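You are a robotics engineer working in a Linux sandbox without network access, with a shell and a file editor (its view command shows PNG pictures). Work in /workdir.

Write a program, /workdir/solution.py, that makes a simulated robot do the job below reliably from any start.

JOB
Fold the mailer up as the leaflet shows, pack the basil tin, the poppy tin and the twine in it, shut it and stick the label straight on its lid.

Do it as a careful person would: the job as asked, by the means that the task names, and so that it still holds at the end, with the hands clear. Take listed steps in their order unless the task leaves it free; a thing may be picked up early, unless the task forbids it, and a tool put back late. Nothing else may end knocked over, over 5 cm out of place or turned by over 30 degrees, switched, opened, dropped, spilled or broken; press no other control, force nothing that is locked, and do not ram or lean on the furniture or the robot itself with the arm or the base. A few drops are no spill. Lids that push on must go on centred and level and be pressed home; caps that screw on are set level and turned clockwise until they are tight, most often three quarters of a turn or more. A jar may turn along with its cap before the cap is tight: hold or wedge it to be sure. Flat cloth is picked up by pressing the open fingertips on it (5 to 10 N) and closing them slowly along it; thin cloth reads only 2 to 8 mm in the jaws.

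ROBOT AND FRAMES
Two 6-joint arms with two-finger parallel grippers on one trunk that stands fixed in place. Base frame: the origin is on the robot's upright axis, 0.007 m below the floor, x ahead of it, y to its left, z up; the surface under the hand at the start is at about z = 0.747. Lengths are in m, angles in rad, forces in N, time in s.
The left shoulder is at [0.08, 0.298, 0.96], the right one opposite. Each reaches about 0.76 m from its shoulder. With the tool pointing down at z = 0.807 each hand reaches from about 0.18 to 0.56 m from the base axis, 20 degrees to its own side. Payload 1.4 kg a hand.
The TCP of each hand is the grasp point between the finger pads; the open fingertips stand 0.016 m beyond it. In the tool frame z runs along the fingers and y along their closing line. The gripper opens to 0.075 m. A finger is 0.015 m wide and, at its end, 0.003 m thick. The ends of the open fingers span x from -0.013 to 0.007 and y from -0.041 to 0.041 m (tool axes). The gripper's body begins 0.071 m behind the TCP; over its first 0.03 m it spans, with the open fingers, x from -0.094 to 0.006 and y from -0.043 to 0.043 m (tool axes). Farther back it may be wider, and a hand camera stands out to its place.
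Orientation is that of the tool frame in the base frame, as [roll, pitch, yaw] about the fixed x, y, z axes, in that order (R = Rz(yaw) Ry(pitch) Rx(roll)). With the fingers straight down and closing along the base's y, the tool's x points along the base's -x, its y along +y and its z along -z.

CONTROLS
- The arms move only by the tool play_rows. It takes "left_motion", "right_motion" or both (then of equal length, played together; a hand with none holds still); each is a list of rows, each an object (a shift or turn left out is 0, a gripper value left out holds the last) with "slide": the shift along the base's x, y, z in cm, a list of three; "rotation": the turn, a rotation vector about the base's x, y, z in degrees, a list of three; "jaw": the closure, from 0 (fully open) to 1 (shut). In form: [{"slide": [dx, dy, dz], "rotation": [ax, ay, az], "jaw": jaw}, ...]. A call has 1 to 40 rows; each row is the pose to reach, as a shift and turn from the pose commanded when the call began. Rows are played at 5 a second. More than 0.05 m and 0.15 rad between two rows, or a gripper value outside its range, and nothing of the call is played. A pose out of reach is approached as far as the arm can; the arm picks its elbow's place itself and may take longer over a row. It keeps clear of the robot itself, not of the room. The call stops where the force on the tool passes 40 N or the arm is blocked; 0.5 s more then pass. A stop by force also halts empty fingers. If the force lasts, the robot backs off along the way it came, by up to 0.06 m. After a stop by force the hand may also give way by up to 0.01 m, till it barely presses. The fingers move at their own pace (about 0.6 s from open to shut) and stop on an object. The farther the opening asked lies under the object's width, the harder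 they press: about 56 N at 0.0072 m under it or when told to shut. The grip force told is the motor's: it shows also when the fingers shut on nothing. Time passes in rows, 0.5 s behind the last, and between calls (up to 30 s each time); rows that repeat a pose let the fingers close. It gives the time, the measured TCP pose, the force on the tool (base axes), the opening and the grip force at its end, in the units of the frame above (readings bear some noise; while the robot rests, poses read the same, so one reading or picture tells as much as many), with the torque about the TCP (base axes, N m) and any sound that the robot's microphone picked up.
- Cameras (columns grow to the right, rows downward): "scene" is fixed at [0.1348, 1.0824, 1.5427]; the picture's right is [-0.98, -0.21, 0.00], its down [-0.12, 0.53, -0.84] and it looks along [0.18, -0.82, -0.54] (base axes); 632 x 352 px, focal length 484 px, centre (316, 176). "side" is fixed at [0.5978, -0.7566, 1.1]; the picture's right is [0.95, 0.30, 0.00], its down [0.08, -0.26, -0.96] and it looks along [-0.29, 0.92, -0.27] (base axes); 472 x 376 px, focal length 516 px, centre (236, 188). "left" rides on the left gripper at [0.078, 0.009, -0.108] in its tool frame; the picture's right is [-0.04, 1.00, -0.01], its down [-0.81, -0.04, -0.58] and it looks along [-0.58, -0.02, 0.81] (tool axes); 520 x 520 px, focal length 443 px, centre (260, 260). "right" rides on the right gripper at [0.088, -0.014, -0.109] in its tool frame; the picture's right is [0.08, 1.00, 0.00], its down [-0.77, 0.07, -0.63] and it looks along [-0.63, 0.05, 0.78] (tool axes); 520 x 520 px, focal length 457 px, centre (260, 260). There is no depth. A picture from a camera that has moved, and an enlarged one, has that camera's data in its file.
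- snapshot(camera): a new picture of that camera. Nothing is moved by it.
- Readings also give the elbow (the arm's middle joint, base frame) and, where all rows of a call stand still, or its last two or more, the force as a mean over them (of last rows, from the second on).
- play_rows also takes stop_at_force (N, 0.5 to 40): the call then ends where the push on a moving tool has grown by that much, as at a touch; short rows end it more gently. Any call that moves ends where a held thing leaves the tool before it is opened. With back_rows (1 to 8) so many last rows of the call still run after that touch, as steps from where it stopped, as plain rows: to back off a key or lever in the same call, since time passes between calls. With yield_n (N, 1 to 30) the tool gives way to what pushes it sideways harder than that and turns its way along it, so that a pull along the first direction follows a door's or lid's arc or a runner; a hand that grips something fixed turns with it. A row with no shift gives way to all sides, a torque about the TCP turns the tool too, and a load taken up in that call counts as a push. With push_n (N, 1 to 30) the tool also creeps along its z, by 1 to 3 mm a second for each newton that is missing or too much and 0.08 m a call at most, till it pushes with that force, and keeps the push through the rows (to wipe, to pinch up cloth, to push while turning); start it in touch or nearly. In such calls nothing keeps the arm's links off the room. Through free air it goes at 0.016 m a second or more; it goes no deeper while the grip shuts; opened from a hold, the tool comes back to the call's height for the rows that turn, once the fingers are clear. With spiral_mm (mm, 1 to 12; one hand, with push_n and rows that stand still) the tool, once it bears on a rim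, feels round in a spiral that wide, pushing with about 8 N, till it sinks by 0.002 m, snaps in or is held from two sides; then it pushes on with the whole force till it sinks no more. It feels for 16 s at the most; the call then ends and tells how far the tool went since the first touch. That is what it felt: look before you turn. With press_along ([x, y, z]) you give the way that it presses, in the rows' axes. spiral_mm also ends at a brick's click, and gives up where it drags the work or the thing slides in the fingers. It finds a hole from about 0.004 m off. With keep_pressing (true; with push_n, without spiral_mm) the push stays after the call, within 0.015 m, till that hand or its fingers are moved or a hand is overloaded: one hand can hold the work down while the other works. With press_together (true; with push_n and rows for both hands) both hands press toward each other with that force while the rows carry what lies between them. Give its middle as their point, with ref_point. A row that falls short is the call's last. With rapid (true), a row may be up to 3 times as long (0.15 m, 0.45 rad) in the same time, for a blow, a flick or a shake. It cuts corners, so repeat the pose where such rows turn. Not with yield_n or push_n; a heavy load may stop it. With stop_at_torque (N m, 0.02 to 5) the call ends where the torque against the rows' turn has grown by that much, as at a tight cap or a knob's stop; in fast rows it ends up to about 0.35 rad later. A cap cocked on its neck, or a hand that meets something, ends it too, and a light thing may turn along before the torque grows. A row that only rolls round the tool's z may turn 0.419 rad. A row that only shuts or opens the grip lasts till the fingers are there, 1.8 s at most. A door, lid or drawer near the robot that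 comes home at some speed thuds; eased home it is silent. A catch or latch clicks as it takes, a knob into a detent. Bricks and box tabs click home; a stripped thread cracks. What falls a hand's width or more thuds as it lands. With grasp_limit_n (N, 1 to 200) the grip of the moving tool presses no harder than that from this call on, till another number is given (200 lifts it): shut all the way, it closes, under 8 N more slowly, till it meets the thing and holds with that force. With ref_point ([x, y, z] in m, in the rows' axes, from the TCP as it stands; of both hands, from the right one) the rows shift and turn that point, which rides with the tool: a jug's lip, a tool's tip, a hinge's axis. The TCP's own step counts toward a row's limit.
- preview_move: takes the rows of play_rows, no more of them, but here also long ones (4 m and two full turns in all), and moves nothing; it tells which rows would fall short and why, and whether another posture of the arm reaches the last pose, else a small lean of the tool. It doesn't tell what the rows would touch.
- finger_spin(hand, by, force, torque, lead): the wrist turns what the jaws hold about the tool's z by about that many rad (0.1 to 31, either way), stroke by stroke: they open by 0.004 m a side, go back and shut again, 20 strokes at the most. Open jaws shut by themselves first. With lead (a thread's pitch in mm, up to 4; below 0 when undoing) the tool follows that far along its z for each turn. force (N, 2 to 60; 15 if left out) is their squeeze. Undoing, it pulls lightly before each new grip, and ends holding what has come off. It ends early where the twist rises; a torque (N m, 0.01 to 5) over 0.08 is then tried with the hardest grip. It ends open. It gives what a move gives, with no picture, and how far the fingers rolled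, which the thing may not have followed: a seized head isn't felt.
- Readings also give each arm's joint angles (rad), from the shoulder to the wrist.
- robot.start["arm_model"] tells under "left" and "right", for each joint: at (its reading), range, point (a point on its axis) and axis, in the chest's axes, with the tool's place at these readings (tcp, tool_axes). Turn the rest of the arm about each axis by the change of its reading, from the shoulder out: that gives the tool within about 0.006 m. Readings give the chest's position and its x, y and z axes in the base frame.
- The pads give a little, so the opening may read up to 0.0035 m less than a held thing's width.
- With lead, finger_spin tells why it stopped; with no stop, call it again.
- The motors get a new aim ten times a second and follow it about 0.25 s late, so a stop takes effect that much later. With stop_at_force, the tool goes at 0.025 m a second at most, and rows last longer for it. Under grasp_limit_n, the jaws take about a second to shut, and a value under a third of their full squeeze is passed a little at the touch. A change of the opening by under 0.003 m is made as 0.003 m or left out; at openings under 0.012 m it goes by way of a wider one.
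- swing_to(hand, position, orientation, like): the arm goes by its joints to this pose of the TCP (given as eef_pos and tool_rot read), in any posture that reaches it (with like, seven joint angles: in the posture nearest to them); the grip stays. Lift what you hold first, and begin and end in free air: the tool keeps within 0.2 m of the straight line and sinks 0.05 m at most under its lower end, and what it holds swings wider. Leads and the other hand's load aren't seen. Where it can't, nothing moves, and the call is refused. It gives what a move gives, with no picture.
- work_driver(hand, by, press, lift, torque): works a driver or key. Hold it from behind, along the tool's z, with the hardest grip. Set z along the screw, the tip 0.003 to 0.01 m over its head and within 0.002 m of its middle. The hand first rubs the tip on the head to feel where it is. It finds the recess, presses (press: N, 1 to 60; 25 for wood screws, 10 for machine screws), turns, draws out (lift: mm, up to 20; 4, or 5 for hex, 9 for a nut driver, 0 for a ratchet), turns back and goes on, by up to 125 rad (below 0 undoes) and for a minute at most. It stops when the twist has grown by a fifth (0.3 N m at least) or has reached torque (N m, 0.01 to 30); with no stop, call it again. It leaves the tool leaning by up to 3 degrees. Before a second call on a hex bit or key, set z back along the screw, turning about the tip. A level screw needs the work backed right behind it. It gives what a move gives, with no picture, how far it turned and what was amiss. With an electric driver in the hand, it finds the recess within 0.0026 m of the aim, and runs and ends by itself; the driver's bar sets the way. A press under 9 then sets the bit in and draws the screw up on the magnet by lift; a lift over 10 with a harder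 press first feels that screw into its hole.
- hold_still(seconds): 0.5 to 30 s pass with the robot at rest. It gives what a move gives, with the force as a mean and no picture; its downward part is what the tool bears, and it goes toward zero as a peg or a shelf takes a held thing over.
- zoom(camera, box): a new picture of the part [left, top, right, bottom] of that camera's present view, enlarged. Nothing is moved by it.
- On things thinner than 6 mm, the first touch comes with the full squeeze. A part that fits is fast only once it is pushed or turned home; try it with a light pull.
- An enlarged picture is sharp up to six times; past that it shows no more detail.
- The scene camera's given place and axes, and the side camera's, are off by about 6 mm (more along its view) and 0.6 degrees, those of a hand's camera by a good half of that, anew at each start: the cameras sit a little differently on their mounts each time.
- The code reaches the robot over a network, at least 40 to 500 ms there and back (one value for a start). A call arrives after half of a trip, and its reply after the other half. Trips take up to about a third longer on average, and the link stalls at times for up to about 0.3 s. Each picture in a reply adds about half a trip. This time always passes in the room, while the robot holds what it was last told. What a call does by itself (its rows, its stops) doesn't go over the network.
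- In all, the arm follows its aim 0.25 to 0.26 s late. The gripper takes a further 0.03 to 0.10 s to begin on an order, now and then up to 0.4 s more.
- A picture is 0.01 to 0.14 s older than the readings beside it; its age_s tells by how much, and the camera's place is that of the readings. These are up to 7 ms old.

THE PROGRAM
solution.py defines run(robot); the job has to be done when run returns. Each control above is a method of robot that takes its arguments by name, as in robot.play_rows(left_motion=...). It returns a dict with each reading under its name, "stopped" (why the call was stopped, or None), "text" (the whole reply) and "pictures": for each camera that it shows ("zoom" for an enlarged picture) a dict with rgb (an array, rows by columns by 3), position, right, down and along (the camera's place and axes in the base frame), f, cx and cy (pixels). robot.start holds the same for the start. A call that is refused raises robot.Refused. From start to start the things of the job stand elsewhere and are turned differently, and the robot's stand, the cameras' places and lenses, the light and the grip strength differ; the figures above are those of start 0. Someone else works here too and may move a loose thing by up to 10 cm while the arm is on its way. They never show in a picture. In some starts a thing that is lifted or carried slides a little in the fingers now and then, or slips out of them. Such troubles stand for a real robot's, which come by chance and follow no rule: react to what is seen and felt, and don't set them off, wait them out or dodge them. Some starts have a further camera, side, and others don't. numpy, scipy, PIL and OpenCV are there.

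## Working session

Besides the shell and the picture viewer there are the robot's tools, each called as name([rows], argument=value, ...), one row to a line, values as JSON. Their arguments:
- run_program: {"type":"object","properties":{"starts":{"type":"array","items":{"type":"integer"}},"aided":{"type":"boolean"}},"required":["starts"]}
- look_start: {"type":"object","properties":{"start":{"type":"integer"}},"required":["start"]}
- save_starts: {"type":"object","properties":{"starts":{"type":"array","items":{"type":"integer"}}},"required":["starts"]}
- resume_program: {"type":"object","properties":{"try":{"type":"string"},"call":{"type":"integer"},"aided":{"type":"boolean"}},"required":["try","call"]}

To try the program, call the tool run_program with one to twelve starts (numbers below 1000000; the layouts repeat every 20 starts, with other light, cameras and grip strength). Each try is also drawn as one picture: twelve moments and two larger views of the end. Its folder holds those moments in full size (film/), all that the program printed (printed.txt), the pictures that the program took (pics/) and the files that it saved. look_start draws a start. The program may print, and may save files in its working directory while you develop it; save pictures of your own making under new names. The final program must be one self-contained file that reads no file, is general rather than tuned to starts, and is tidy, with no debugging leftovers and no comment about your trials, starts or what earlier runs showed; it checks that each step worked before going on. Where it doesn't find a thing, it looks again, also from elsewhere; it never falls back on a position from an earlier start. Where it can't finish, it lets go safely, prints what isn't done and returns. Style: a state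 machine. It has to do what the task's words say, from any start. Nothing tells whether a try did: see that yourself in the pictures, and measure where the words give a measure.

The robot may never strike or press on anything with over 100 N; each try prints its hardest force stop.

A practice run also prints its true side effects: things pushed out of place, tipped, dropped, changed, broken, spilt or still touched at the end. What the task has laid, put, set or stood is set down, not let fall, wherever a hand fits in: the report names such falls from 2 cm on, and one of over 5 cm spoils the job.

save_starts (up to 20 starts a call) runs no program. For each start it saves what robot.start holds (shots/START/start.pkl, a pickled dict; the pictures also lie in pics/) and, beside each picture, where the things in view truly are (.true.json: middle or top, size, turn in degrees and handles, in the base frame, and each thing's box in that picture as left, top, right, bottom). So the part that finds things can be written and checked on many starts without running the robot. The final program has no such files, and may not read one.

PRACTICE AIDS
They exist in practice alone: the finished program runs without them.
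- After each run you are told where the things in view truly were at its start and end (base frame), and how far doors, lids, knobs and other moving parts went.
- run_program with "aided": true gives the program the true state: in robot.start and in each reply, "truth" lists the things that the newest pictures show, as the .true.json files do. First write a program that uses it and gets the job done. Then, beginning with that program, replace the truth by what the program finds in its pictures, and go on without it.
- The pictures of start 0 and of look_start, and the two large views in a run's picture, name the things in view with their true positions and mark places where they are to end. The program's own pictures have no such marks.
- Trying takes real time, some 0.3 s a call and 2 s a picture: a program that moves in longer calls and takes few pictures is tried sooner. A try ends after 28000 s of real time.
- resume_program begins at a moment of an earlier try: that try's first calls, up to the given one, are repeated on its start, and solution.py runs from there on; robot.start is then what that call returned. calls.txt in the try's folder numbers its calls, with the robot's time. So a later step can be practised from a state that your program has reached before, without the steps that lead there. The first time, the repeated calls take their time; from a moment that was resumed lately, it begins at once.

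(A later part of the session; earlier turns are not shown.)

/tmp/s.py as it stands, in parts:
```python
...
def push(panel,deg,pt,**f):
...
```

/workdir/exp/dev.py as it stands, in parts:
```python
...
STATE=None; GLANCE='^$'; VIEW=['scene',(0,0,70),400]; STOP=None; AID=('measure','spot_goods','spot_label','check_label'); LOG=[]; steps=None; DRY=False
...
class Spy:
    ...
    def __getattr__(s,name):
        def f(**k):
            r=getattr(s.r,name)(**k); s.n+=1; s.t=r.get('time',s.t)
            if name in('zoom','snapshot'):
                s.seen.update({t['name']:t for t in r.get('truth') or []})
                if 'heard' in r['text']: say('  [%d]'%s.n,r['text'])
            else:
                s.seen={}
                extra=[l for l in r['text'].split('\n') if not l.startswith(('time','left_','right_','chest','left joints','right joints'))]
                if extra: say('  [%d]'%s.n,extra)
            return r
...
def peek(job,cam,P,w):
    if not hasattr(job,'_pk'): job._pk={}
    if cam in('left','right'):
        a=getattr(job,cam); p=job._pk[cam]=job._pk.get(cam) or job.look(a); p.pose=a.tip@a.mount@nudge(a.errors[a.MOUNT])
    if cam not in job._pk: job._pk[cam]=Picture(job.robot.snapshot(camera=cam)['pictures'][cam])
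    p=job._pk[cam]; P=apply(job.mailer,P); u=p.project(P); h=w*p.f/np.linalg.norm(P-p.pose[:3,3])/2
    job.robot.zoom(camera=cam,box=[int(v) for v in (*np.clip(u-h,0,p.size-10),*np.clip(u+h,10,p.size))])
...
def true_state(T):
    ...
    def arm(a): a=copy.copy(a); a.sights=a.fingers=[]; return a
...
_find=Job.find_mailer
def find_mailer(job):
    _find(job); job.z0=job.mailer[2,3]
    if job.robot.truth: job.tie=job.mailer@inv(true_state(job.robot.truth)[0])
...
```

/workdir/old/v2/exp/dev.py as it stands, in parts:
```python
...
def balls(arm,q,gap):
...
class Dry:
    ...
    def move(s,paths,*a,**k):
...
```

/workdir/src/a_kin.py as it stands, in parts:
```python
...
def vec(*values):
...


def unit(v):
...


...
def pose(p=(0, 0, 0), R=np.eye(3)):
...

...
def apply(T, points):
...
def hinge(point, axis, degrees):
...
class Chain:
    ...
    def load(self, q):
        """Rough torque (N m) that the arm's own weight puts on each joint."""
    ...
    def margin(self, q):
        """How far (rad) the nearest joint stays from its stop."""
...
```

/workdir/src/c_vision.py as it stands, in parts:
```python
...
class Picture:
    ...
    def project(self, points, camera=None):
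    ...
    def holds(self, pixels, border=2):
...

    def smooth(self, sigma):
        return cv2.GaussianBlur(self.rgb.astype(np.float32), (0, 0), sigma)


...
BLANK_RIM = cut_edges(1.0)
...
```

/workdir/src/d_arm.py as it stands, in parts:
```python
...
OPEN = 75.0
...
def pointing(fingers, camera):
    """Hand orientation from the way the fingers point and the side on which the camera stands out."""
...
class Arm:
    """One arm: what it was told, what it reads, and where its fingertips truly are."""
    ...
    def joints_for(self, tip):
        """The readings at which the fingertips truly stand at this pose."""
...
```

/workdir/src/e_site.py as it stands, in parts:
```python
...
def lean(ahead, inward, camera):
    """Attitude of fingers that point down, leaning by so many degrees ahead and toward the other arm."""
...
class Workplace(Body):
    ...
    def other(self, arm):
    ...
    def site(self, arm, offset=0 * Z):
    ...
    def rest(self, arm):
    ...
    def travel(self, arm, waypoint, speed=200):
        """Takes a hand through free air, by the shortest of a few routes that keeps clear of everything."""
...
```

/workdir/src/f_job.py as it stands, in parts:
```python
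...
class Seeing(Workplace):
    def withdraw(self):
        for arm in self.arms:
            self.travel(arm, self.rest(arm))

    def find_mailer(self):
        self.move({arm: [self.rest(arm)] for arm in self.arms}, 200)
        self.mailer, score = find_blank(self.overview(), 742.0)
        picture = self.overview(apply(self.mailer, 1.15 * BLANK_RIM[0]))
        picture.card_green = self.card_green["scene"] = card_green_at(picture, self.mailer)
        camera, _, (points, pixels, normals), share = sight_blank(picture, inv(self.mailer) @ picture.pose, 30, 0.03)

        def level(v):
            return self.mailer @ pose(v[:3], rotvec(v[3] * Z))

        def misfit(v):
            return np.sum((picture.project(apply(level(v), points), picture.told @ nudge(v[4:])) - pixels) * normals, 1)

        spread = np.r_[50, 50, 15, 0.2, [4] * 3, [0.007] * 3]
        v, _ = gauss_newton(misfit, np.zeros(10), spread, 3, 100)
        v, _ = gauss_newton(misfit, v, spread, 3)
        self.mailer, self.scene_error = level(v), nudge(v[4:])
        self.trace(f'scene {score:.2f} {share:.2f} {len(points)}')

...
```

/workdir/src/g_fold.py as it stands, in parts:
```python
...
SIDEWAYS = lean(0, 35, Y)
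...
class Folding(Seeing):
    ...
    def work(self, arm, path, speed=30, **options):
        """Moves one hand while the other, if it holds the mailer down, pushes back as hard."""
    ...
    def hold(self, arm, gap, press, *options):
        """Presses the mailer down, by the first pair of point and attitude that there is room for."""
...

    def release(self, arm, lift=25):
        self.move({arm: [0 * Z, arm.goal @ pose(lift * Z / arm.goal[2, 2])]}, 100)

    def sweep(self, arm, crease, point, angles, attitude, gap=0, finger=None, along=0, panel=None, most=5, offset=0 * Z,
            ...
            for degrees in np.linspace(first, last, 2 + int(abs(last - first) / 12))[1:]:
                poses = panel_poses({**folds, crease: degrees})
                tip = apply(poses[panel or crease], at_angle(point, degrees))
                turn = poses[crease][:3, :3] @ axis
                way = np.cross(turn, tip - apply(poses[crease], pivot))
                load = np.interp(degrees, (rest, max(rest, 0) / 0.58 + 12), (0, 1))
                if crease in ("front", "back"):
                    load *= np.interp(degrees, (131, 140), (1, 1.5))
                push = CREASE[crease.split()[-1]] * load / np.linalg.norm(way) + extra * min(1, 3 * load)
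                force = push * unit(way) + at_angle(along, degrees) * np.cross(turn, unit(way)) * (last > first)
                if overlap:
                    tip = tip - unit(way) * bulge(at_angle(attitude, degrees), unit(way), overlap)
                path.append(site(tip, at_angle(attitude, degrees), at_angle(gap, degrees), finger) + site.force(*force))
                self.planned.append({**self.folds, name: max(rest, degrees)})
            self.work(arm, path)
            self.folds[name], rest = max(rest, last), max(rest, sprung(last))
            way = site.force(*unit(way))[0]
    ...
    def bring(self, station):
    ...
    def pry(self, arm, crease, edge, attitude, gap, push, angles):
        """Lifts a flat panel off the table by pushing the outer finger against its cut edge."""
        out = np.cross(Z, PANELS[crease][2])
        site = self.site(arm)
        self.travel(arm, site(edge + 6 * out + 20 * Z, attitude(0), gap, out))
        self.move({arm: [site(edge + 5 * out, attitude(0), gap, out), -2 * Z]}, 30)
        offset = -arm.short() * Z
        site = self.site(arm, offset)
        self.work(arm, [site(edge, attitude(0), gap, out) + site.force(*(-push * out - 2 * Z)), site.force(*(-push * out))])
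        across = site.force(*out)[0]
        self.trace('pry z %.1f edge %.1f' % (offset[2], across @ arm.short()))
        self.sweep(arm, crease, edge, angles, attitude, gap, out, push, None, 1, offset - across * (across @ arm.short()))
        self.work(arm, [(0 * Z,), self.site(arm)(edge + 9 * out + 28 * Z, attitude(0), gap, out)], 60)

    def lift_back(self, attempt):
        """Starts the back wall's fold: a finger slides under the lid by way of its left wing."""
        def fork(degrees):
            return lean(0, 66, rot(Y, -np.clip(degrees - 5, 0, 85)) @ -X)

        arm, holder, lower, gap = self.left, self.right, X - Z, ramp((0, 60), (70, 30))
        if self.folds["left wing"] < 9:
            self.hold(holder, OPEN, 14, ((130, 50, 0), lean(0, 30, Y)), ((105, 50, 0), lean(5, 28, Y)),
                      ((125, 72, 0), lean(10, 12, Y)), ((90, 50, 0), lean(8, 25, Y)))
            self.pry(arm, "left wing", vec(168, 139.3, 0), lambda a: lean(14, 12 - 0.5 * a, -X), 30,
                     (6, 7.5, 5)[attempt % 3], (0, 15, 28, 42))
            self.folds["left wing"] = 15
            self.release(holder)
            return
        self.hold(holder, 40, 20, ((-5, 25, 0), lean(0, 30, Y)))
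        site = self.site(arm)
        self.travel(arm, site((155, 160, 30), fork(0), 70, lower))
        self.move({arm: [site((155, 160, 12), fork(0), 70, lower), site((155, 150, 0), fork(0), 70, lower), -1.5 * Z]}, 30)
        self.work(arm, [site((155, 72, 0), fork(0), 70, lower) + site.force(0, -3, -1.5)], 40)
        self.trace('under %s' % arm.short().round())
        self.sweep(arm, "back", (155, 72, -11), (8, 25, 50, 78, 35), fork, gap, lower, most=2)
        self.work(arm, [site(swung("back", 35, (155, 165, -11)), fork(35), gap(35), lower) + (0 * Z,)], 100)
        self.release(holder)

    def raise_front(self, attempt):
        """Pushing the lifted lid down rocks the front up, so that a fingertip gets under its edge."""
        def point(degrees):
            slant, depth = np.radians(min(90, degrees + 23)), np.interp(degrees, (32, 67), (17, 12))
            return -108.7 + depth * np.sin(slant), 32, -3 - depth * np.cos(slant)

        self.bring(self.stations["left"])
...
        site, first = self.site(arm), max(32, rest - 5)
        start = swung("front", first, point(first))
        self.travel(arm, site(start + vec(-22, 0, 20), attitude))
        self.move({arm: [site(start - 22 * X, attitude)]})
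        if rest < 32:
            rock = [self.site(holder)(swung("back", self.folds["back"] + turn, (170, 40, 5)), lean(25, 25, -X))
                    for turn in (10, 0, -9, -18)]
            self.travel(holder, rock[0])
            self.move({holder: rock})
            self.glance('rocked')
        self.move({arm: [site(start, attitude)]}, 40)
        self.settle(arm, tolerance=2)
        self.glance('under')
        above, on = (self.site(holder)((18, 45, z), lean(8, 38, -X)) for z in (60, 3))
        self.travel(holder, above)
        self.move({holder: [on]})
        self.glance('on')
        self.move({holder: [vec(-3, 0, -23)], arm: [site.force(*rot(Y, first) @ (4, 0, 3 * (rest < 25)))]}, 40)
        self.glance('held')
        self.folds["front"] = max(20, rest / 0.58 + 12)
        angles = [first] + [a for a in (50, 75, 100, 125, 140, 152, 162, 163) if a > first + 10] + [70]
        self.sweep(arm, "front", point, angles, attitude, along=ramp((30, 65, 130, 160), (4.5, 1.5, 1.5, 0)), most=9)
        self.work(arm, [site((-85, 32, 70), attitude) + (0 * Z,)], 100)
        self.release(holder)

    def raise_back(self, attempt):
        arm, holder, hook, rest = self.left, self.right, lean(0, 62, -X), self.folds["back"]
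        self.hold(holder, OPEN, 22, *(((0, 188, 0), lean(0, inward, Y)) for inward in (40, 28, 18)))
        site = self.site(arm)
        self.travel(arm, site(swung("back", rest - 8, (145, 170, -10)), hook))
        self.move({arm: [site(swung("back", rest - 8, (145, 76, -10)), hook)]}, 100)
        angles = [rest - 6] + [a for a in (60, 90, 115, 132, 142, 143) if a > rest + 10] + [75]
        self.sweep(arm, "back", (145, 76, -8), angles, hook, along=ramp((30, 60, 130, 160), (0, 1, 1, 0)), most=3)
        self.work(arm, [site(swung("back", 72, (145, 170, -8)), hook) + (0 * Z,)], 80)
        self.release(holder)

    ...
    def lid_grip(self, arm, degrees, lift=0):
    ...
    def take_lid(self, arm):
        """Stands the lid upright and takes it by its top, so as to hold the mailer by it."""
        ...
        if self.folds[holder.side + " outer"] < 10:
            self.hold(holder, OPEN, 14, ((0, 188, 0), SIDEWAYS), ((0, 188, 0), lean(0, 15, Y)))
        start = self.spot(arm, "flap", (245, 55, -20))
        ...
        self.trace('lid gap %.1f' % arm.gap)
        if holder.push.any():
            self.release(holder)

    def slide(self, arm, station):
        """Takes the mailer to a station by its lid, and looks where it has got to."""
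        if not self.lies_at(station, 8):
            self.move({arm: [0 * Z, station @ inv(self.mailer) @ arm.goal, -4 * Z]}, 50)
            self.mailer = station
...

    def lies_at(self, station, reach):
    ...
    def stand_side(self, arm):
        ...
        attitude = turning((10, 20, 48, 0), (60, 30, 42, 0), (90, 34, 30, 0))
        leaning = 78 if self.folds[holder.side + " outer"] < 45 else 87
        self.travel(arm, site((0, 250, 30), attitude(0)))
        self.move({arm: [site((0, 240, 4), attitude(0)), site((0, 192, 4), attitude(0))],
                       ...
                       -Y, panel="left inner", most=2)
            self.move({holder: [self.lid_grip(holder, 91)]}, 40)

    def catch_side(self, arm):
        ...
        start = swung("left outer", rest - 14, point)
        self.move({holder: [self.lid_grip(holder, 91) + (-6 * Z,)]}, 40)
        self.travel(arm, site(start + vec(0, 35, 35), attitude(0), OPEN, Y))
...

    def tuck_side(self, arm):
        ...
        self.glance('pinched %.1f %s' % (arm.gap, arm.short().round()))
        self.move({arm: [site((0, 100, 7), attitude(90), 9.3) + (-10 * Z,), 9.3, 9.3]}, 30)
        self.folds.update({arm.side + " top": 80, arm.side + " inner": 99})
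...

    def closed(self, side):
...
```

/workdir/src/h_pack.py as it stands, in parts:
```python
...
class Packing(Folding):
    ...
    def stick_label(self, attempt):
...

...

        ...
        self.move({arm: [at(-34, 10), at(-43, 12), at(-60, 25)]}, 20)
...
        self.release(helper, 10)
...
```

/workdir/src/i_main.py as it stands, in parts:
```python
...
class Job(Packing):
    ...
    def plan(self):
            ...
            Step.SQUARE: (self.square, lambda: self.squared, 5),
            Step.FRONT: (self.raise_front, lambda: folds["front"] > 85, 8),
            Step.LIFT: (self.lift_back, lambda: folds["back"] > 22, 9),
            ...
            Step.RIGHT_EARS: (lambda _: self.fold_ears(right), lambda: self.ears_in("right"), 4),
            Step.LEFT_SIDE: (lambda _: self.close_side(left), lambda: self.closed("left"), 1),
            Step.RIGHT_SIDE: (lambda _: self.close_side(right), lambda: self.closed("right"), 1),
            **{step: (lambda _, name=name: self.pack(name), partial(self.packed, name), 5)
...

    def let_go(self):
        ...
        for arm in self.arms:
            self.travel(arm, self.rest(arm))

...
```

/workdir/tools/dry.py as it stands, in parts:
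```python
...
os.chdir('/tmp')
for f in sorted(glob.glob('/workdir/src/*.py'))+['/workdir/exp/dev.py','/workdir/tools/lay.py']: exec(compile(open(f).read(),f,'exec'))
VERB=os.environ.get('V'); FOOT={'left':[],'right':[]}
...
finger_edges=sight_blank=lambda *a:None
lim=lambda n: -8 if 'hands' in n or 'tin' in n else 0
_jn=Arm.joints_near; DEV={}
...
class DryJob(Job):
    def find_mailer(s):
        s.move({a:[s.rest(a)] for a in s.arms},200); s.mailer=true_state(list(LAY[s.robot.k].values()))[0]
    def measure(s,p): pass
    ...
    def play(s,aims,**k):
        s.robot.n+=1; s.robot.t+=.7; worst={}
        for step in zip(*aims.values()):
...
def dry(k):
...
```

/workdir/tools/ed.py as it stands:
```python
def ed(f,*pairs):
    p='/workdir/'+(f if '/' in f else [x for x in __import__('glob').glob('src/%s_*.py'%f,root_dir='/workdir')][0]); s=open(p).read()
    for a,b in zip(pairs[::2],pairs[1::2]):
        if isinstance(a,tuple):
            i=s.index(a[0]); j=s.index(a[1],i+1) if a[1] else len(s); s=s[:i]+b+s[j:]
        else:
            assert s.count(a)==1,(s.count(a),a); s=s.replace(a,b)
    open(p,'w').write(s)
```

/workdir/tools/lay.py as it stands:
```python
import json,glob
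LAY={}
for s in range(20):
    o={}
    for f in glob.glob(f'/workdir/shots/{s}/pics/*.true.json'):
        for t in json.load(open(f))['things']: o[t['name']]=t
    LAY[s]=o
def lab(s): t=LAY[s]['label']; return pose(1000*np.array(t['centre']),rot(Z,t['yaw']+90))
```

```bash
cd /workdir && python3 - <<'E'
exec(open('tools/ed.py').read())
ed('h','self.move({arm: [pose((0, -160, 60)) @ arm.goal]}, 120)','self.travel(arm, self.rest(arm))')
ed('exp/dev.py',"    if not hasattr(job,'_pk')","    if cam not in job.robot.start['pictures'] and not STATE: cam='scene'\n    if not hasattr(job,'_pk')")
ed('g','*(((0, 188, 0), lean(0, inward, Y)) for inward in (40, 28, 18)))','*(((0, y, 0), lean(0, inward, Y)) for y, inward in ((188, 40), (188, 28), (180, 18), (170, 12))))')
E
./mk "GLANCE='front 163|top 90|inner|pinched|gripped|down|flap 105|lid '; VIEW=['side',(10,0,60),360]; TRIES={**dict.fromkeys(Step.__members__,3),'CLEAR':6,'LIFT':5}"; python3 tools/dry.py 11 2 | grep -v tabs
```

```text
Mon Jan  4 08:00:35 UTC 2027
11 339,-15,0 392,-15,0 392,-15,0 p[455 310] t[455 310] LIFT2 TWINE2
     RIGHT_EARS/sweep r:hands=-10 l:hands=-10 | LEFT_EARS/sweep r:hands=-10 l:hands=-10
2 341,-10,0 392,5,0 392,115,0 p[525 430] t[420 460] b[490 520] CLEAR3 LIFT2
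     RIGHT_EARS/sweep r:hands=-10 l:hands=-10 | LEFT_EARS/sweep r:hands=-10 l:hands=-10 | RIGHT_SIDE/slide l:hands=-55 | RIGHT_SIDE/travel r:hands=-40
```

```bash
cd /workdir && python3 - <<'E'
exec(open('tools/ed.py').read())
ed('g','''        if not self.lies_at(station, 8):
''','''        if not self.lies_at(station, 10):
            self.travel(self.other(arm), self.rest(self.other(arm)))
''')
ed('tools/dry.py',"s.robot.n+=1; s.robot.t+=.7;","s.robot.n+=1; s.heard='click click'; s.robot.t+=.7;","-8 if 'hands' in n or 'tin' in n","-11 if 'hands' in n or 'tin' in n")
E
./mk "GLANCE='front 163|top 90|inner|pinched|gripped|down|flap 105|lid '; VIEW=['side',(10,0,60),360]; TRIES={**dict.fromkeys(Step.__members__,3),'CLEAR':6,'LIFT':5}"
```

```text
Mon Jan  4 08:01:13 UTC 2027
```

run_program(starts=[11,4,5], aided=true)

```text
start 11: the program ran to its end; ended at 551 s after 235 calls; force stops 0; side effects: none; picture: runs/071_start11/film.png
truly, at the start (base frame, m): mailer middle [0.361, -0.058, 0.743], turned -74.0 degrees; basil tin middle [0.692, 0.145, 0.751], turned -6.0 degrees; mailer inside top [0.365, -0.057, 0.744], turned -74.0 degrees; poppy tin middle [0.63, 0.215, 0.751], turned 133.0 degrees; twine middle [0.678, 0.315, 0.751], turned 63.0 degrees; label middle [0.569, -0.436, 0.816], turned -69.0 degrees; mailer right outer wall middle [0.398, -0.184, 0.743], turned to -0.0 degrees (shut 90.0, open 0.0); mailer right front ear middle [0.319, -0.2, 0.743], turned to -0.0 degrees (shut 90.0, open 0.0); mailer right wall top middle [0.406, -0.214, 0.743], turned to 0.0 degrees (shut 90.0, open 0.0); mailer right inner wall middle [0.415, -0.243, 0.743], turned to 0.0 degrees (shut 90.0, open 0.0); mailer front wall middle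 [0.283, -0.081, 0.743], turned to -0.0 degrees (shut 90.0, open 0.0); mailer right back ear middle [0.472, -0.154, 0.743], turned to 0.0 degrees (shut 90.0, open 0.0); mailer back wall middle [0.439, -0.035, 0.743], turned to -0.0 degrees (shut 90.0, open 0.0); mailer right lid wing middle [0.548, -0.12, 0.743], turned to 0.0 degrees (shut 90.0, open 0.0); mailer lid middle [0.516, -0.013, 0.743], turned to -0.0 degrees (shut 90.0, open 0.0); mailer left front ear middle [0.249, 0.037, 0.743], turned to -0.0 degrees (shut 90.0, open 0.0)
truly, at the end (base frame, m): mailer middle [0.387, -0.008, 0.743], turned -86.0 degrees; basil tin middle [0.692, 0.145, 0.751], turned -6.0 degrees; mailer inside top [0.391, -0.008, 0.744], turned -86.0 degrees; poppy tin middle [0.446, 0.313, 0.751], turned 133.0 degrees; twine middle [0.678, 0.315, 0.751], turned 63.0 degrees; label middle [0.569, -0.436, 0.816], turned -69.0 degrees; mailer left front ear middle [0.305, 0.103, 0.766], turned to -43.8 degrees (shut 90.0, open 0.0); mailer right front ear middle [0.321, -0.13, 0.766], turned to -43.2 degrees (shut 90.0, open 0.0); mailer left wall top middle [0.376, 0.153, 0.743], turned to -0.0 degrees (shut 90.0, open 0.0); mailer left outer wall middle [0.378, 0.123, 0.743], turned to 0.1 degrees (shut 90.0, open 0.0); mailer right wall top middle [0.398, -0.17, 0.743], turned to -0.0 degrees (shut 90.0, open 0.0); mailer right outer wall middle [0.396, -0.139, 0.743], turned to 0.1 degrees (shut 90.0, open 0.0); mailer left inner wall middle [0.374, 0.184, 0.743], turned to 0.0 degrees (shut 90.0, open 0.0); mailer right inner wall middle [0.4, -0.2, 0.743], turned to 0.0 degrees (shut 90.0, open 0.0); mailer left back ear middle [0.455, 0.12, 0.756], turned to 0.0 degrees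 (shut 90.0, open 0.0); mailer front wall middle [0.329, -0.012, 0.77], turned to 81.3 degrees (shut 90.0, open 0.0)
truly, parts that move: mailer right outer wall turns from 90 (shut) to 0 (open) degrees: -0 at the start, -0 to 0.2 on the way, 0.1 at the end; mailer right front ear turns from 90 (shut) to 0 (open) degrees: -0 at the start, -78.2 to -0 on the way, -43.2 at the end; mailer right wall top turns from 90 (shut) to 0 (open) degrees: 0 at the start, 0 to 0 on the way, -0 at the end; mailer right inner wall turns from 90 (shut) to 0 (open) degrees: 0 at the start, 0 to 0.1 on the way, 0 at the end; mailer front wall turns from 90 (shut) to 0 (open) degrees: -0 at the start, -0 to 160.9 on the way, 81.3 at the end; mailer right back ear turns from 90 (shut) to 0 (open) degrees: 0 at the start, 0 to 0 on the way, 0 at the end; mailer back wall turns from 90 (shut) to 0 (open) degrees: -0 at the start, -0 to 76.5 on the way, 30.4 at the end; mailer right lid wing turns from 90 (shut) to 0 (open) degrees: 0 at the start, 0 to 0 on the way, 0 at the end
FIND CLEAR SQUARE LIFT2 FRONT4

start 4: the program ran to its end; ended at 5 s after 4 calls; force stops 0; side effects: none; picture: runs/071_start4/film.png
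truly, at the start (base frame, m): mailer middle [0.316, 0.078, 0.742], turned -110.0 degrees; basil tin middle [0.489, 0.293, 0.75], turned -170.0 degrees; mailer inside top [0.32, 0.076, 0.743], turned -110.0 degrees; poppy tin middle [0.461, 0.413, 0.75], turned -127.0 degrees; twine middle [0.321, 0.371, 0.75], turned -172.0 degrees; label middle [0.594, -0.246, 0.815], turned -115.0 degrees; mailer left front ear middle [0.283, 0.221, 0.742], turned to -0.0 degrees (shut 90.0, open 0.0); mailer right outer wall middle [0.271, -0.045, 0.742], turned to -0.0 degrees (shut 90.0, open 0.0); mailer right front ear middle [0.198, -0.011, 0.742], turned to -0.0 degrees (shut 90.0, open 0.0); mailer right wall top middle [0.26, -0.074, 0.742], turned to 0.0 degrees (shut 90.0, open 0.0); mailer left wall top middle [0.372, 0.23, 0.742], turned to 0.0 degrees (shut 90.0, open 0.0); mailer left inner wall middle [0.382, 0.258, 0.742], turned to 0.0 degrees (shut 90.0, open 0.0); mailer left outer wall middle [0.361, 0.201, 0.742], turned to -0.0 degrees (shut 90.0, open 0.0); mailer right back ear middle [0.349, -0.066, 0.742], turned to 0.0 degrees (shut 90.0, open 0.0); mailer right inner wall middle [0.25, -0.103, 0.742], turned to 0.0 degrees (shut 90.0, open 0.0); mailer front wall middle [0.24, 0.106, 0.742], turned to -0.0 degrees (shut 90.0, open 0.0)
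truly, at the end (base frame, m): mailer middle [0.316, 0.078, 0.742], turned -110.0 degrees; basil tin middle [0.489, 0.293, 0.75], turned -170.0 degrees; mailer inside top [0.32, 0.076, 0.743], turned -110.0 degrees; poppy tin middle [0.461, 0.413, 0.75], turned -127.0 degrees; twine middle [0.321, 0.371, 0.75], turned -172.0 degrees; label middle [0.594, -0.246, 0.815], turned -115.0 degrees; mailer left front ear middle [0.283, 0.221, 0.742], turned to -0.0 degrees (shut 90.0, open 0.0); mailer left inner wall middle [0.382, 0.258, 0.742], turned to 0.0 degrees (shut 90.0, open 0.0); mailer left wall top middle [0.372, 0.23, 0.742], turned to 0.0 degrees (shut 90.0, open 0.0); mailer left outer wall middle [0.361, 0.201, 0.742], turned to -0.0 degrees (shut 90.0, open 0.0); mailer left back ear middle [0.434, 0.166, 0.742], turned to 0.0 degrees (shut 90.0, open 0.0); mailer front wall middle [0.24, 0.106, 0.742], turned to -0.0 degrees (shut 90.0, open 0.0); mailer right inner wall middle [0.25, -0.103, 0.742], turned to 0.0 degrees (shut 90.0, open 0.0)
truly, parts that move: mailer left front ear turns from 90 (shut) to 0 (open) degrees: -0 at the start, -0 to -0 on the way, -0 at the end; mailer right outer wall turns from 90 (shut) to 0 (open) degrees: -0 at the start, -0 to -0 on the way, -0 at the end; mailer right front ear turns from 90 (shut) to 0 (open) degrees: -0 at the start, -0 to -0 on the way, -0 at the end; mailer right wall top turns from 90 (shut) to 0 (open) degrees: 0 at the start, 0 to 0 on the way, 0 at the end; mailer left wall top turns from 90 (shut) to 0 (open) degrees: 0 at the start, 0 to 0 on the way, 0 at the end; mailer left inner wall turns from 90 (shut) to 0 (open) degrees: 0 at the start, 0 to 0 on the way, 0 at the end; mailer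 left outer wall turns from 90 (shut) to 0 (open) degrees: -0 at the start, -0 to -0 on the way, -0 at the end; mailer right back ear turns from 90 (shut) to 0 (open) degrees: 0 at the start, 0 to 0 on the way, 0 at the end
(attempts[step])
    ~~~^^^^^^^^^^^^^^^^
  File "solution.py", line 1581, in find
    self.find_things(attempt)
    ~~~~~~~~~~~~~~~~^^^^^^^^^
  File "solution.py", line 928, in find_things
    self.find_mailer()
    ~~~~~~~~~~~~~~~~^^
  File "solution.py", line 1755, in find_mailer
    _find(job); job.z0=job.mailer[2,3]
    ~~~~~^^^^^
  File "solution.py", line 891, in find_mailer
    camera, _, (points, pixels, normals), share = sight_blank(picture, inv(self.mailer) @ picture.pose, 30, 0.03)
    ^^^^^^^^^^^^^^^^^^^^^^^^^^^^^^^^^^^^^^^^^^^
TypeError: cannot unpack non-iterable NoneType object

FIND

start 5: the program ran to its end; ended at 863 s after 408 calls; force stops 1, the hardest at 40 N; side effects: none; picture: runs/071_start5/film.png
truly, at the start (base frame, m): mailer middle [0.347, -0.016, 0.74], turned -98.0 degrees; basil tin middle [0.513, 0.257, 0.747], turned -92.0 degrees; mailer inside top [0.351, -0.017, 0.741], turned -98.0 degrees; poppy tin middle [0.556, 0.124, 0.747], turned -176.0 degrees; twine middle [0.555, 0.344, 0.748], turned -14.0 degrees; label middle [0.518, -0.299, 0.813], turned -118.0 degrees; mailer right outer wall middle [0.329, -0.146, 0.74], turned to -0.0 degrees (shut 90.0, open 0.0); mailer right front ear middle [0.251, -0.128, 0.74], turned to -0.0 degrees (shut 90.0, open 0.0); mailer right wall top middle [0.325, -0.177, 0.74], turned to 0.0 degrees (shut 90.0, open 0.0); mailer front wall middle [0.267, -0.005, 0.74], turned to -0.0 degrees (shut 90.0, open 0.0); mailer right back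 ear middle [0.409, -0.15, 0.74], turned to 0.0 degrees (shut 90.0, open 0.0); mailer right inner wall middle [0.32, -0.207, 0.74], turned to 0.0 degrees (shut 90.0, open 0.0); mailer back wall middle [0.428, -0.028, 0.74], turned to -0.0 degrees (shut 90.0, open 0.0); mailer right lid wing middle [0.492, -0.15, 0.74], turned to 0.0 degrees (shut 90.0, open 0.0); mailer lid middle [0.507, -0.039, 0.74], turned to -0.0 degrees (shut 90.0, open 0.0); mailer left outer wall middle [0.365, 0.113, 0.74], turned to -0.0 degrees (shut 90.0, open 0.0)
truly, at the end (base frame, m): mailer middle [0.391, 0.024, 0.74], turned -95.0 degrees; basil tin middle [0.46, 0.345, 0.747], turned -93.0 degrees; mailer inside top [0.395, 0.023, 0.741], turned -95.0 degrees; poppy tin middle [0.361, 0.344, 0.747], turned 2.0 degrees; twine middle [0.555, 0.344, 0.748], turned -14.0 degrees; label middle [0.518, -0.299, 0.813], turned -118.0 degrees; mailer left lid wing middle [0.456, 0.13, 0.848], turned to -0.9 degrees (shut 90.0, open 0.0); mailer left wall top middle [0.4, 0.123, 0.795], turned to 84.0 degrees (shut 90.0, open 0.0); mailer left front ear middle [0.37, 0.126, 0.766], turned to 89.5 degrees (shut 90.0, open 0.0); mailer left outer wall middle [0.4, 0.127, 0.767], turned to 89.5 degrees (shut 90.0, open 0.0); mailer left inner wall middle [0.4, 0.12, 0.768], turned to 95.3 degrees (shut 90.0, open 0.0); label feeder middle [0.554, -0.318, 0.776], turned -118.0 degrees; mailer left back ear middle [0.431, 0.12, 0.766], turned to 89.5 degrees (shut 90.0, open 0.0); mailer right lid wing middle [0.435, -0.093, 0.848], turned to 0.1 degrees (shut 90.0, open 0.0); mailer tuck flap middle [0.446, 0.018, 0.923], turned to 0.2 degrees (shut 90.0, open 0.0); mailer right wall top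 middle [0.381, -0.076, 0.795], turned to 80.5 degrees (shut 90.0, open 0.0)
truly, parts that move: mailer right outer wall turns from 90 (shut) to 0 (open) degrees: -0 at the start, -0.2 to 90.4 on the way, 89.6 at the end; mailer right front ear turns from 90 (shut) to 0 (open) degrees: -0 at the start, -74.6 to 152.4 on the way, 89.5 at the end; mailer right wall top turns from 90 (shut) to 0 (open) degrees: 0 at the start, -1.2 to 99.3 on the way, 80.5 at the end; mailer front wall turns from 90 (shut) to 0 (open) degrees: -0 at the start, -0 to 159.9 on the way, 89.4 at the end; mailer right back ear turns from 90 (shut) to 0 (open) degrees: 0 at the start, -2.2 to 152 on the way, 89.5 at the end; mailer right inner wall turns from 90 (shut) to 0 (open) degrees: 0 at the start, -0.6 to 108.5 on the way, 98.7 at the end; mailer back wall turns from 90 (shut) to 0 (open) degrees: -0 at the start, -0 to 95.1 on the way, 89.3 at the end; mailer right lid wing turns from 90 (shut) to 0 (open) degrees: 0 at the start, 0 to 0.1 on the way, 0.1 at the end
Trouble in closing the right side: a move ended early: stopped in row 7 (right hand): the force on the tool passed its limit at 40 N (the readings are from after the stop); the commanded pose is now the measured one
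Not done: closing the right side; packing the basil tin; packing the poppy tin; packing the twine; folding the lid's right wing in; shutting the lid; sticking the label on
FIND CLEAR2 SQUARE LIFT2 FRONT2 BACK RIGHT_EARS LEFT_EARS LEFT_SIDE RIGHT_SIDE
```

```bash
cd /workdir; sed -n '/^FRONT/,$p' runs/071_start11/trace.txt | cut -c1-160; cat runs/071_start5/trace.txt | cut -c1-160; python3 tools/mont.py v/a.png 2 640 $(ls runs/071_start4/pics/*.png | tail -2)
```

```text
FRONT #0 call 156 t 369
    dragged [array([-10.,   3.,  -2.]), array([-7., -1., -6.])]
  survey [166] d [-2  1  0] 1.9  B=31
  front 163 [184] d [ 6 -3  0] 2.2  F=160 LFE=-74 RFE=-74
    front 50:5.2/5 75:5.9/-2 100:5.5/8 125:7.3/-0 140:9.6/0 152:10.0/5 162:15.1/8 163:16.5/3 70:0.0/-28
  survey [192] d [ 6 -3  0] 2.0  RFE=-36 LFE=-37 F=80
FRONT #1 call 192 t 448
    right travel spare 2 ends 87 -14
  front 163 [205] d [1 0 0] 0.2  F=161 RFE=-78 LFE=-78
    front 100:1.4/4 125:4.0/1 140:7.8/-0 152:8.5/3 162:11.3/4 163:14.5/4 70:0.0/-24
  survey [213] d [0 0 0] 0.0  LFE=-42 RFE=-42 F=81
FRONT #2 call 213 t 499
    right travel spare 2 ends 88 -18
  front 163 [227] d [0 0 0] 0.1  F=161 RFE=-78 LFE=-78
    front 100:1.4/3 125:3.9/1 140:7.4/-0 152:8.4/2 162:10.8/4 163:14.3/4 70:0.0/-23
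  survey [235] d [0 0 0] -0.0  LFE=-44 RFE=-43 F=81
FRONT #3 call 235 t 548
FIND #0 call 1 t 0
    scene 0.24 0.87 251
    r cal 0.2 0.9
    r cal 0.5 1.1 1.0 1.4 - 2.9
    l cal 1.9 0.3
    l cal 0.4 1.9 1.4 0.4 3.0 3.7
CLEAR #0 call 40 t 81
    basil tin tilt 20 heading 0 gap 43.8 of 45.0 short [-1. -0. -0.]
  gripped [52] d [0 0 0] -0.0  
    basil tin down, short [ 4. -0.  1.]
  down [61] d [0 0 0] -0.0  
CLEAR #1 call 63 t 116
    poppy tin tilt -18 heading -120 gap 43.8 of 45.0 short [-1.  1. -1.]
  gripped [71] d [0 0 0] -0.0  
    poppy tin down, short [0. 1. 3.]
  down [81] d [0 0 0] 0.0  
SQUARE #0 call 83 t 155
    dragged [array([ 2., -3., -2.]), array([-13.,  -3.,  -7.])]
  survey [93] d [8 4 0] -1.5  
    l cal 2.5 x 1.6 1.1 1.3 3.6 3.0 1.3 0.8
    r cal 0.4 1.4 0.5 0.7 1.4 1.7 1.9 1.0 2.4
  survey [136] d [0 0 0] 0.0  
LIFT #0 call 136 t 272
    pry z 0.3 edge 1.1
    left wing 15:2.0/1 28:2.2/6 42:3.0/-2
  survey [151] d [1 0 0] 0.2  
LIFT #1 call 151 t 305
    under [-4. -7. -3.]
    back 25:2.1/10 50:4.0/1 78:4.1/-5 35:0.0/-1
  survey [167] d [0 0 0] -0.0  B=32
FRONT #0 call 167 t 347
    dragged [array([-14.,   3.,  -4.]), array([-14.,  -2.,  -7.])]
  survey [177] d [-3  2  0] 1.1  B=29
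  front 163 [194] d [ 4 -2  0] 1.4  F=159 LFE=-72 RFE=-72
    front 50:5.2/2 75:5.4/0 100:5.4/8 125:7.4/1 140:10.3/0 152:10.8/4 162:14.6/6 163:16.5/1 70:0.0/-24
  survey [202] d [ 4 -2  0] 1.2  RFE=-35 LFE=-35 F=80
FRONT #1 call 202 t 414
    right travel spare 2 ends 90 -21
    left travel spare -0 ends -24 28
  front 163 [217] d [1 0 0] -0.0  F=160 RFE=-75 LFE=-75
    front 100:1.5/4 125:4.1/1 140:7.9/-2 152:6.9/2 162:8.6/2 163:10.4/3 70:0.0/-4
  survey [225] d [ 8 -1 34] 2.2 tilt[28] LFE=-39 RFE=-39 F=88
BACK #0 call 225 t 458
    back 60:2.3/-3 90:1.8/3 115:2.3/0 132:2.5/-3 142:3.1/-6 143:2.5/-5 75:0.0/1
  survey [243] d [-17  -5   0] 7.6  LW=19 B=67
RIGHT_EARS #0 call 243 t 504
    dragged [array([-13.,   2.,  -3.]), array([ 3., -1., -3.])]
  survey [253] d [ 0 -9  0] 3.4  B=63
    right back ear 60:0.6/1 110:0.8/-1 150:0.7/-1 151:0.4/-0 70:0.0/-0
    right front ear 60:0.6/5 110:1.4/-3 150:0.8/-2 151:0.4/-0 70:0.0/1
  survey [277] d [0 0 0] 0.0  RFE=81 RBE=81 B=58
LEFT_EARS #0 call 277 t 579
    dragged [array([-0., -1., -2.]), array([-6., -4., -5.])]
  survey [287] d [6 9 0] 0.1  
    left back ear 60:0.6/0 110:0.7/-2 150:0.4/1 151:0.6/0 70:0.0/2
    left front ear 60:0.6/3 110:1.1/-3 150:0.5/-2 151:0.2/-0 70:0.0/0
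  survey [311] d [0 0 0] -0.0  LFE=81 LBE=82
LEFT_SIDE #0 call 311 t 653
    back 90:0.7/2
    lid gap 2.6
  survey [325] d [1 2 0] -0.5  L=4 B=86 LW=-1
    left outer 40:1.2/-3 65:0.6/-1 92:0.5/-0
    left top 60:2.6/-2
  left top 90 [335] d [-2 -8  0] -0.9  LT=98 LI=11 LO=90 LFE=90 LBE=90 F=86
    left top 90:2.5/-5
  left inner 35 [338] d [-1 -7  0] -1.1  LI=33
  left inner 70 [340] d [-1 -6  0] -1.3  LI=59
    left inner 35:2.9/1 70:3.0/6
  pinched 16.6 [ 4.  8. -7.] [342] d [-1 -6  0] -1.4  LI=92 LT=76
  [343] ['stopped in row 1 (left hand): the held thing left the tool; the commanded pose is now the measured one']
    drawn 8.6 [  4.   5. -12.]
  survey [351] d [-1 -6  0] -1.6  LT=79
  [356] ['heard: click, click']
  survey [362] d [ 4 -2  0] -0.8  LT=84 LI=95 F=88
RIGHT_SIDE #0 call 362 t 754
    lid gap 2.6
  survey [375] d [ 1 -1  0] 0.4  L=1 B=89
    right outer 40:1.2/-2 65:0.9/-2 92:0.6/-1
    right top 60:2.6/-1
  right top 90 [385] d [-13   3   0] 0.4  RT=99 RI=12 RO=90 RFE=90 RBE=90
    right top 90:2.5/-7
  right inner 35 [388] d [-12   3   0] 0.5  RI=32
  right inner 70 [390] d [-12   3   0] 0.3  RI=60
    right inner 35:2.9/-1 70:2.7/3
  pinched 10.6 [ 1. -3. -6.] [392] d [-11   4   0] 0.7  RI=108 RT=69
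  [393] ['heard: click, click', 'stops so far: 1, the hardest at 40 N', 'stopped in row 7 (right hand): the force on the tool passed its limit at 40 N (the read
  [394] ['stops so far: 1, the hardest at 40 N']
  [395] ['stops so far: 1, the hardest at 40 N']
  [396] ['stops so far: 1, the hardest at 40 N']
  [397] ['stops so far: 1, the hardest at 40 N']
  [398] ['stops so far: 1, the hardest at 40 N']
  [399] ['stops so far: 1, the hardest at 40 N']
  [400] ['stops so far: 1, the hardest at 40 N']
  [401] ['stops so far: 1, the hardest at 40 N']
  survey [404] d [-10   7   0] 0.7  RT=80
  [405] ['stops so far: 1, the hardest at 40 N']
  [406] ['stops so far: 1, the hardest at 40 N']
  [407] ['stops so far: 1, the hardest at 40 N']
  [408] ['stops so far: 1, the hardest at 40 N']
```

View /workdir/v/a.png

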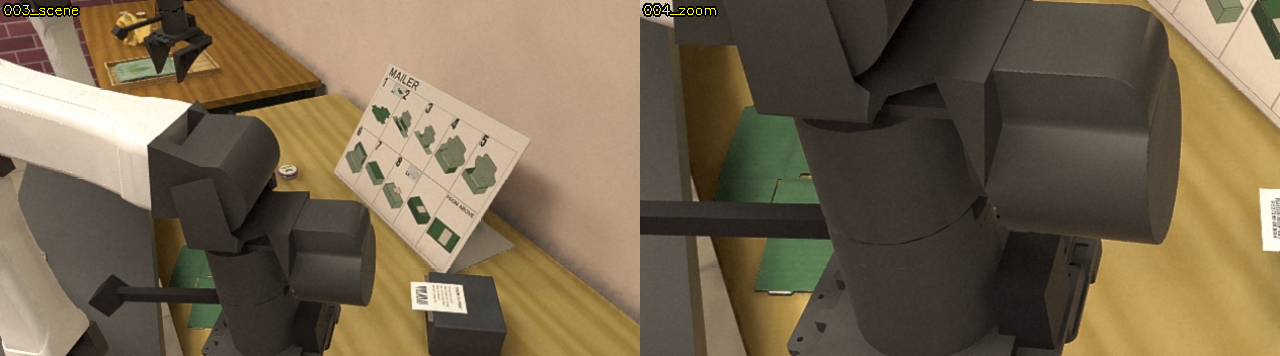

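```bash
cd /workdir && cat > /tmp/t.py <<'E'
exec(open('/workdir/tools/load.py').read()); exec(open('/workdir/exp/dev.py').read()); exec(open('/workdir/tools/lay.py').read())
def hidden(eye,P,balls):
    c,r=balls; rays=P-eye; L=np.linalg.norm(rays,axis=1); t=((rays/L[:,None])@(c-eye).T).clip(0,L[:,None])
    d2=((c-eye)**2).sum(1)-2*t*((rays/L[:,None])@(c-eye).T)+t*t
    return (d2<(r+8)**2).any(1)
for k in list(range(25))+[1004,1009,1012,1016]:
    st=pickle.load(open(f'/workdir/shots/{k}/start.pkl','rb')); p=Picture(st['pictures']['scene']); M=true_state(list(LAY[k%20].values()))[0]
    P=apply(M,BLANK_RIM[0][::8]); out=[]
    for s in('left','right'):
        a=Arm(s,st); o=[hidden(p.pose[:3,3],P,a.balls(a.q,75)).mean()]
        for pl,cam in (((250,430,985),(-1,-.6,0)),((250,130,1060),(-1,.6,0)),((130,540,1000),(-.2,-1,0)),((330,300,1090),(-1,0,0))):
            T=pose(vec(1,a.sign,1)*pl,pointing((0.1,0,-1),vec(1,a.sign,1)*cam)); o+=[hidden(p.pose[:3,3],P,a.balls(a.joints_for(T),75)).mean()]
            if k==0: print(round(a.margin(T),2),end=' ')
        out+=[(100*np.array(o)).round().astype(int)]
    print(k,p.pose[:3,3].round().astype(int),p.size.astype(int),int(p.f),'side' in st['pictures'],round(p.holds(p.project(P)).mean(),2),*out)
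E
python3 /tmp/t.py
```

```text
0.2 -0.11 0.1 -0.24 0.2 -0.11 0.1 -0.24 0 [ 135 1082 1543] [632 352] 483 True 1.0 [21 54  0 19  0] [0 0 0 0 0]
1 [    3 -1066  2088] [632 352] 483 True 1.0 [0 0 0 0 0] [15 36 11  0 41]
2 [ 253  561 1641] [632 352] 483 True 1.0 [ 0  0 29  0 96] [3 0 0 0 0]
3 [ 158 -656 1534] [632 352] 469 True 0.96 [0 0 0 0 0] [10 74  0  0 23]
4 [ 234 -703 1407] [632 352] 483 True 1.0 [0 0 0 0 0] [ 7 90  0  0 19]
5 [  222 -1030  1520] [632 352] 483 True 1.0 [0 0 0 0 0] [ 4 54  0  0  0]
6 [-348 1280 1899] [632 352] 483 True 1.0 [27 32  0 61  0] [0 0 0 0 0]
7 [ 332  582 1592] [632 352] 470 True 1.0 [ 0  0 33  0 98] [0 0 0 0 0]
8 [ 334 1002 1630] [632 352] 483 True 1.0 [14 32  0  0 10] [0 0 0 0 0]
9 [ 198 -571 1432] [632 352] 483 True 1.0 [0 0 0 0 0] [ 9 60 20  0 58]
10 [  206 -1043  1591] [632 352] 483 True 1.0 [0 0 0 0 0] [ 8 54  0  0  5]
11 [ 324  661 1673] [632 352] 385 True 1.0 [ 0  7 15  0 63] [0 0 0 0 0]
12 [  18 -891 1596] [632 352] 483 True 1.0 [0 0 0 0 0] [ 8 44  0 56  1]
13 [ 288  593 1682] [632 352] 355 True 1.0 [ 0  0 29  0 82] [0 0 0 0 0]
14 [   7  975 1544] [632 352] 483 True 1.0 [25 52  0 53  0] [0 0 0 0 0]
15 [ 323 -798 1784] [632 352] 483 True 1.0 [0 0 0 0 0] [14 21 11  0 50]
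16 [ 732 -276 1553] [632 352] 345 True 1.0 [0 0 0 0 0] [0 0 0 0 0]
17 [ 146 -592 1408] [632 352] 474 True 0.92 [0 0 0 0 0] [15 92  0  0 17]
18 [ 340 -729 1444] [632 352] 435 True 1.0 [0 0 0 0 0] [ 0 39  0  0 19]
19 [ 808  742 1386] [632 352] 471 True 1.0 [0 0 0 0 0] [0 0 0 0 0]
20 [ 700  470 1585] [632 352] 386 True 1.0 [8 0 0 0 0] [0 0 0 0 0]
21 [ 204 -516 1626] [632 352] 332 True 1.0 [0 0 0 0 0] [17  0 21  0 86]
22 [ 336  600 1621] [632 352] 395 True 1.0 [ 0  0 24  0 86] [0 0 0 0 0]
23 [  58  641 1976] [632 352] 409 True 1.0 [ 0  0 39  0 42] [15  0  2  0  0]
24 [  105 -1199  1992] [632 352] 483 True 1.0 [0 0 0 0 0] [14 47  8  5 36]
1004 [    1 -1276  1847] [632 352] 483 True 1.0 [0 0 0 0 0] [ 9 69  2 30  6]
1009 [ 713 -410 1486] [632 352] 337 True 1.0 [0 0 0 0 0] [4 0 0 0 0]
1012 [ 155 -871 1772] [632 352] 483 True 1.0 [0 0 0 0 0] [23 57  3  0 27]
1016 [ 106  662 1541] [632 352] 337 True 1.0 [32 90  0  3  8] [0 0 0 0 0]
```

```bash
cd /workdir && python3 - <<'E'
exec(open('tools/ed.py').read())
ed('c','''    def smooth(self, sigma):''','''    def hidden(self, points, balls, margin=8):
        """Which of the points lie behind any of the balls."""
        rays, middles = points - self.pose[:3, 3], balls[0] - self.pose[:3, 3]
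        along = unit(rays) @ middles.T
        nearest = np.clip(along, 0, np.linalg.norm(rays, axis=1, keepdims=True))
        return np.any(np.sum(middles ** 2, 1) + nearest * (nearest - 2 * along) < (balls[1] + margin) ** 2, axis=1)

    def smooth(self, sigma):''')
ed('f',('    def withdraw','    def find_mailer'),'''    def clear_view(self):
        """Takes the hands to where they hide least of the table from the scene camera."""
        table = np.array(list(product(range(220, 620, 30), range(-260, 320, 30), [742])))

        def waiting(arm):
            places = [hinge(arm.chain.base, Z, arm.sign * degrees) @ self.rest(arm)[0] for degrees in (0, 45, -70)]
            return min(places, key=lambda T: self.scene_view.hidden(table, arm.balls(arm.joints_for(T), OPEN)).sum())

        self.move({arm: [self.rest(arm), waiting(arm)] for arm in self.arms}, 200)

''',"        self.move({arm: [self.rest(arm)] for arm in self.arms}, 200)\n","        self.clear_view()\n",
"""        self.find_mailer()
""","""        self.find_mailer()
        self.travel(self.left, self.rest(self.left))
""")
ed('g','extra * min(1, 3 * load)','extra * min(1, 3 * load) * (last > first)',
'152, 162, 163)','151, 158, 159)',
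'''        self.move({arm: [0 * Z, arm.goal @''','''        if arm.push.any():
            self.move({arm: [0 * Z, arm.goal @''',
'''        if holder.push.any():
            self.release(holder)
''','''        self.release(holder)
''',
'''        self.bring(self.stations["left"])
        arm, holder, rest, attitude = self.right, self.left, self.folds["front"], lean(32, 8, Y)
''','''        arm, holder, rest, attitude = self.right, self.left, self.folds["front"], lean(32, 8, Y)
        floor, aslant = vec(18, 45, 0), lean(8, 38, -X)
        if rest >= 32:
            self.hold(holder, 0, 6, (floor, aslant))
        self.release(arm)
        if rest < 32:
            self.bring(self.stations["left"])
''',
("        above, on = (self.site(holder)","        self.move({holder: [vec(-3"),'''        if rest < 32:
            self.travel(holder, self.site(holder)(floor + 60 * Z, aslant))
            self.move({holder: [self.site(holder)(floor + 3 * Z, aslant)]})
''',
'''        self.work(arm, [site((-85, 32, 70), attitude) + (0 * Z,)], 100)
''','''        self.work(arm, [site((-85, 32, 70), attitude) + (0 * Z,)], 100)
        self.hold_side(arm, 22)
''',
("        self.hold(holder, OPEN, 22, *","        site = self.site(arm)"),"        self.hold_side(holder, 22)\n",
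"            self.hold(holder, OPEN, 14, ((0, 188, 0), SIDEWAYS), ((0, 188, 0), lean(0, 15, Y)))","            self.hold_side(holder, 14)",
"    def release(",'''    def hold_side(self, arm, press):
        if not arm.push.any():
            self.hold(arm, OPEN, press, *(((0, y, 0), lean(0, inward, Y)) for y, inward in ((188, 40), (188, 28), (180, 18), (170, 12))))

    def release(''',
'''        leaning = 78 if self.folds[holder.side + " outer"] < 45 else 87
''','''        leaning, upright = (78, 91) if self.folds[holder.side + " outer"] < 45 else (87, 88)
''',"            self.move({holder: [self.lid_grip(holder, 91)]}, 40)","            self.move({holder: [self.lid_grip(holder, upright)]}, 40)",
"self.lid_grip(holder, 91) + (-6","self.lid_grip(holder, 89) + (-6",
"[site((0, 100, 7), attitude(90), 9.3) + (-10 * Z,), 9.3, 9.3]","[(arm.tip, -6 * Z), -16 * Z, 9.3, 9.3]")
ed('i','folds["front"] > 85','folds["front"] > 82','lambda: self.closed("left"), 1','lambda: self.closed("left"), 4','lambda: self.closed("right"), 1','lambda: self.closed("right"), 4')
ed('exp/dev.py',"('time','left_'","('time','stops so','left_'")
ed('tools/dry.py',"s.move({a:[s.rest(a)] for a in s.arms},200);","s.clear_view();")
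E
./mk "GLANCE='pinched|(BASIL|POPPY|TWINE) down|flap 105|lid '; VIEW=['side',(10,0,60),360]; TRIES={**dict.fromkeys(Step.__members__,3),'CLEAR':6,'LIFT':5}"; python3 tools/dry.py 4 0
```

```text
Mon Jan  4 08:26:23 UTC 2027
4 332,20,0 392,20,0 392,20,0 b[525 340] LIFT2
0 332,15,0 392,15,0 392,55,-6 b[490 370] t[385 400] CLEAR2 LIFT2
```

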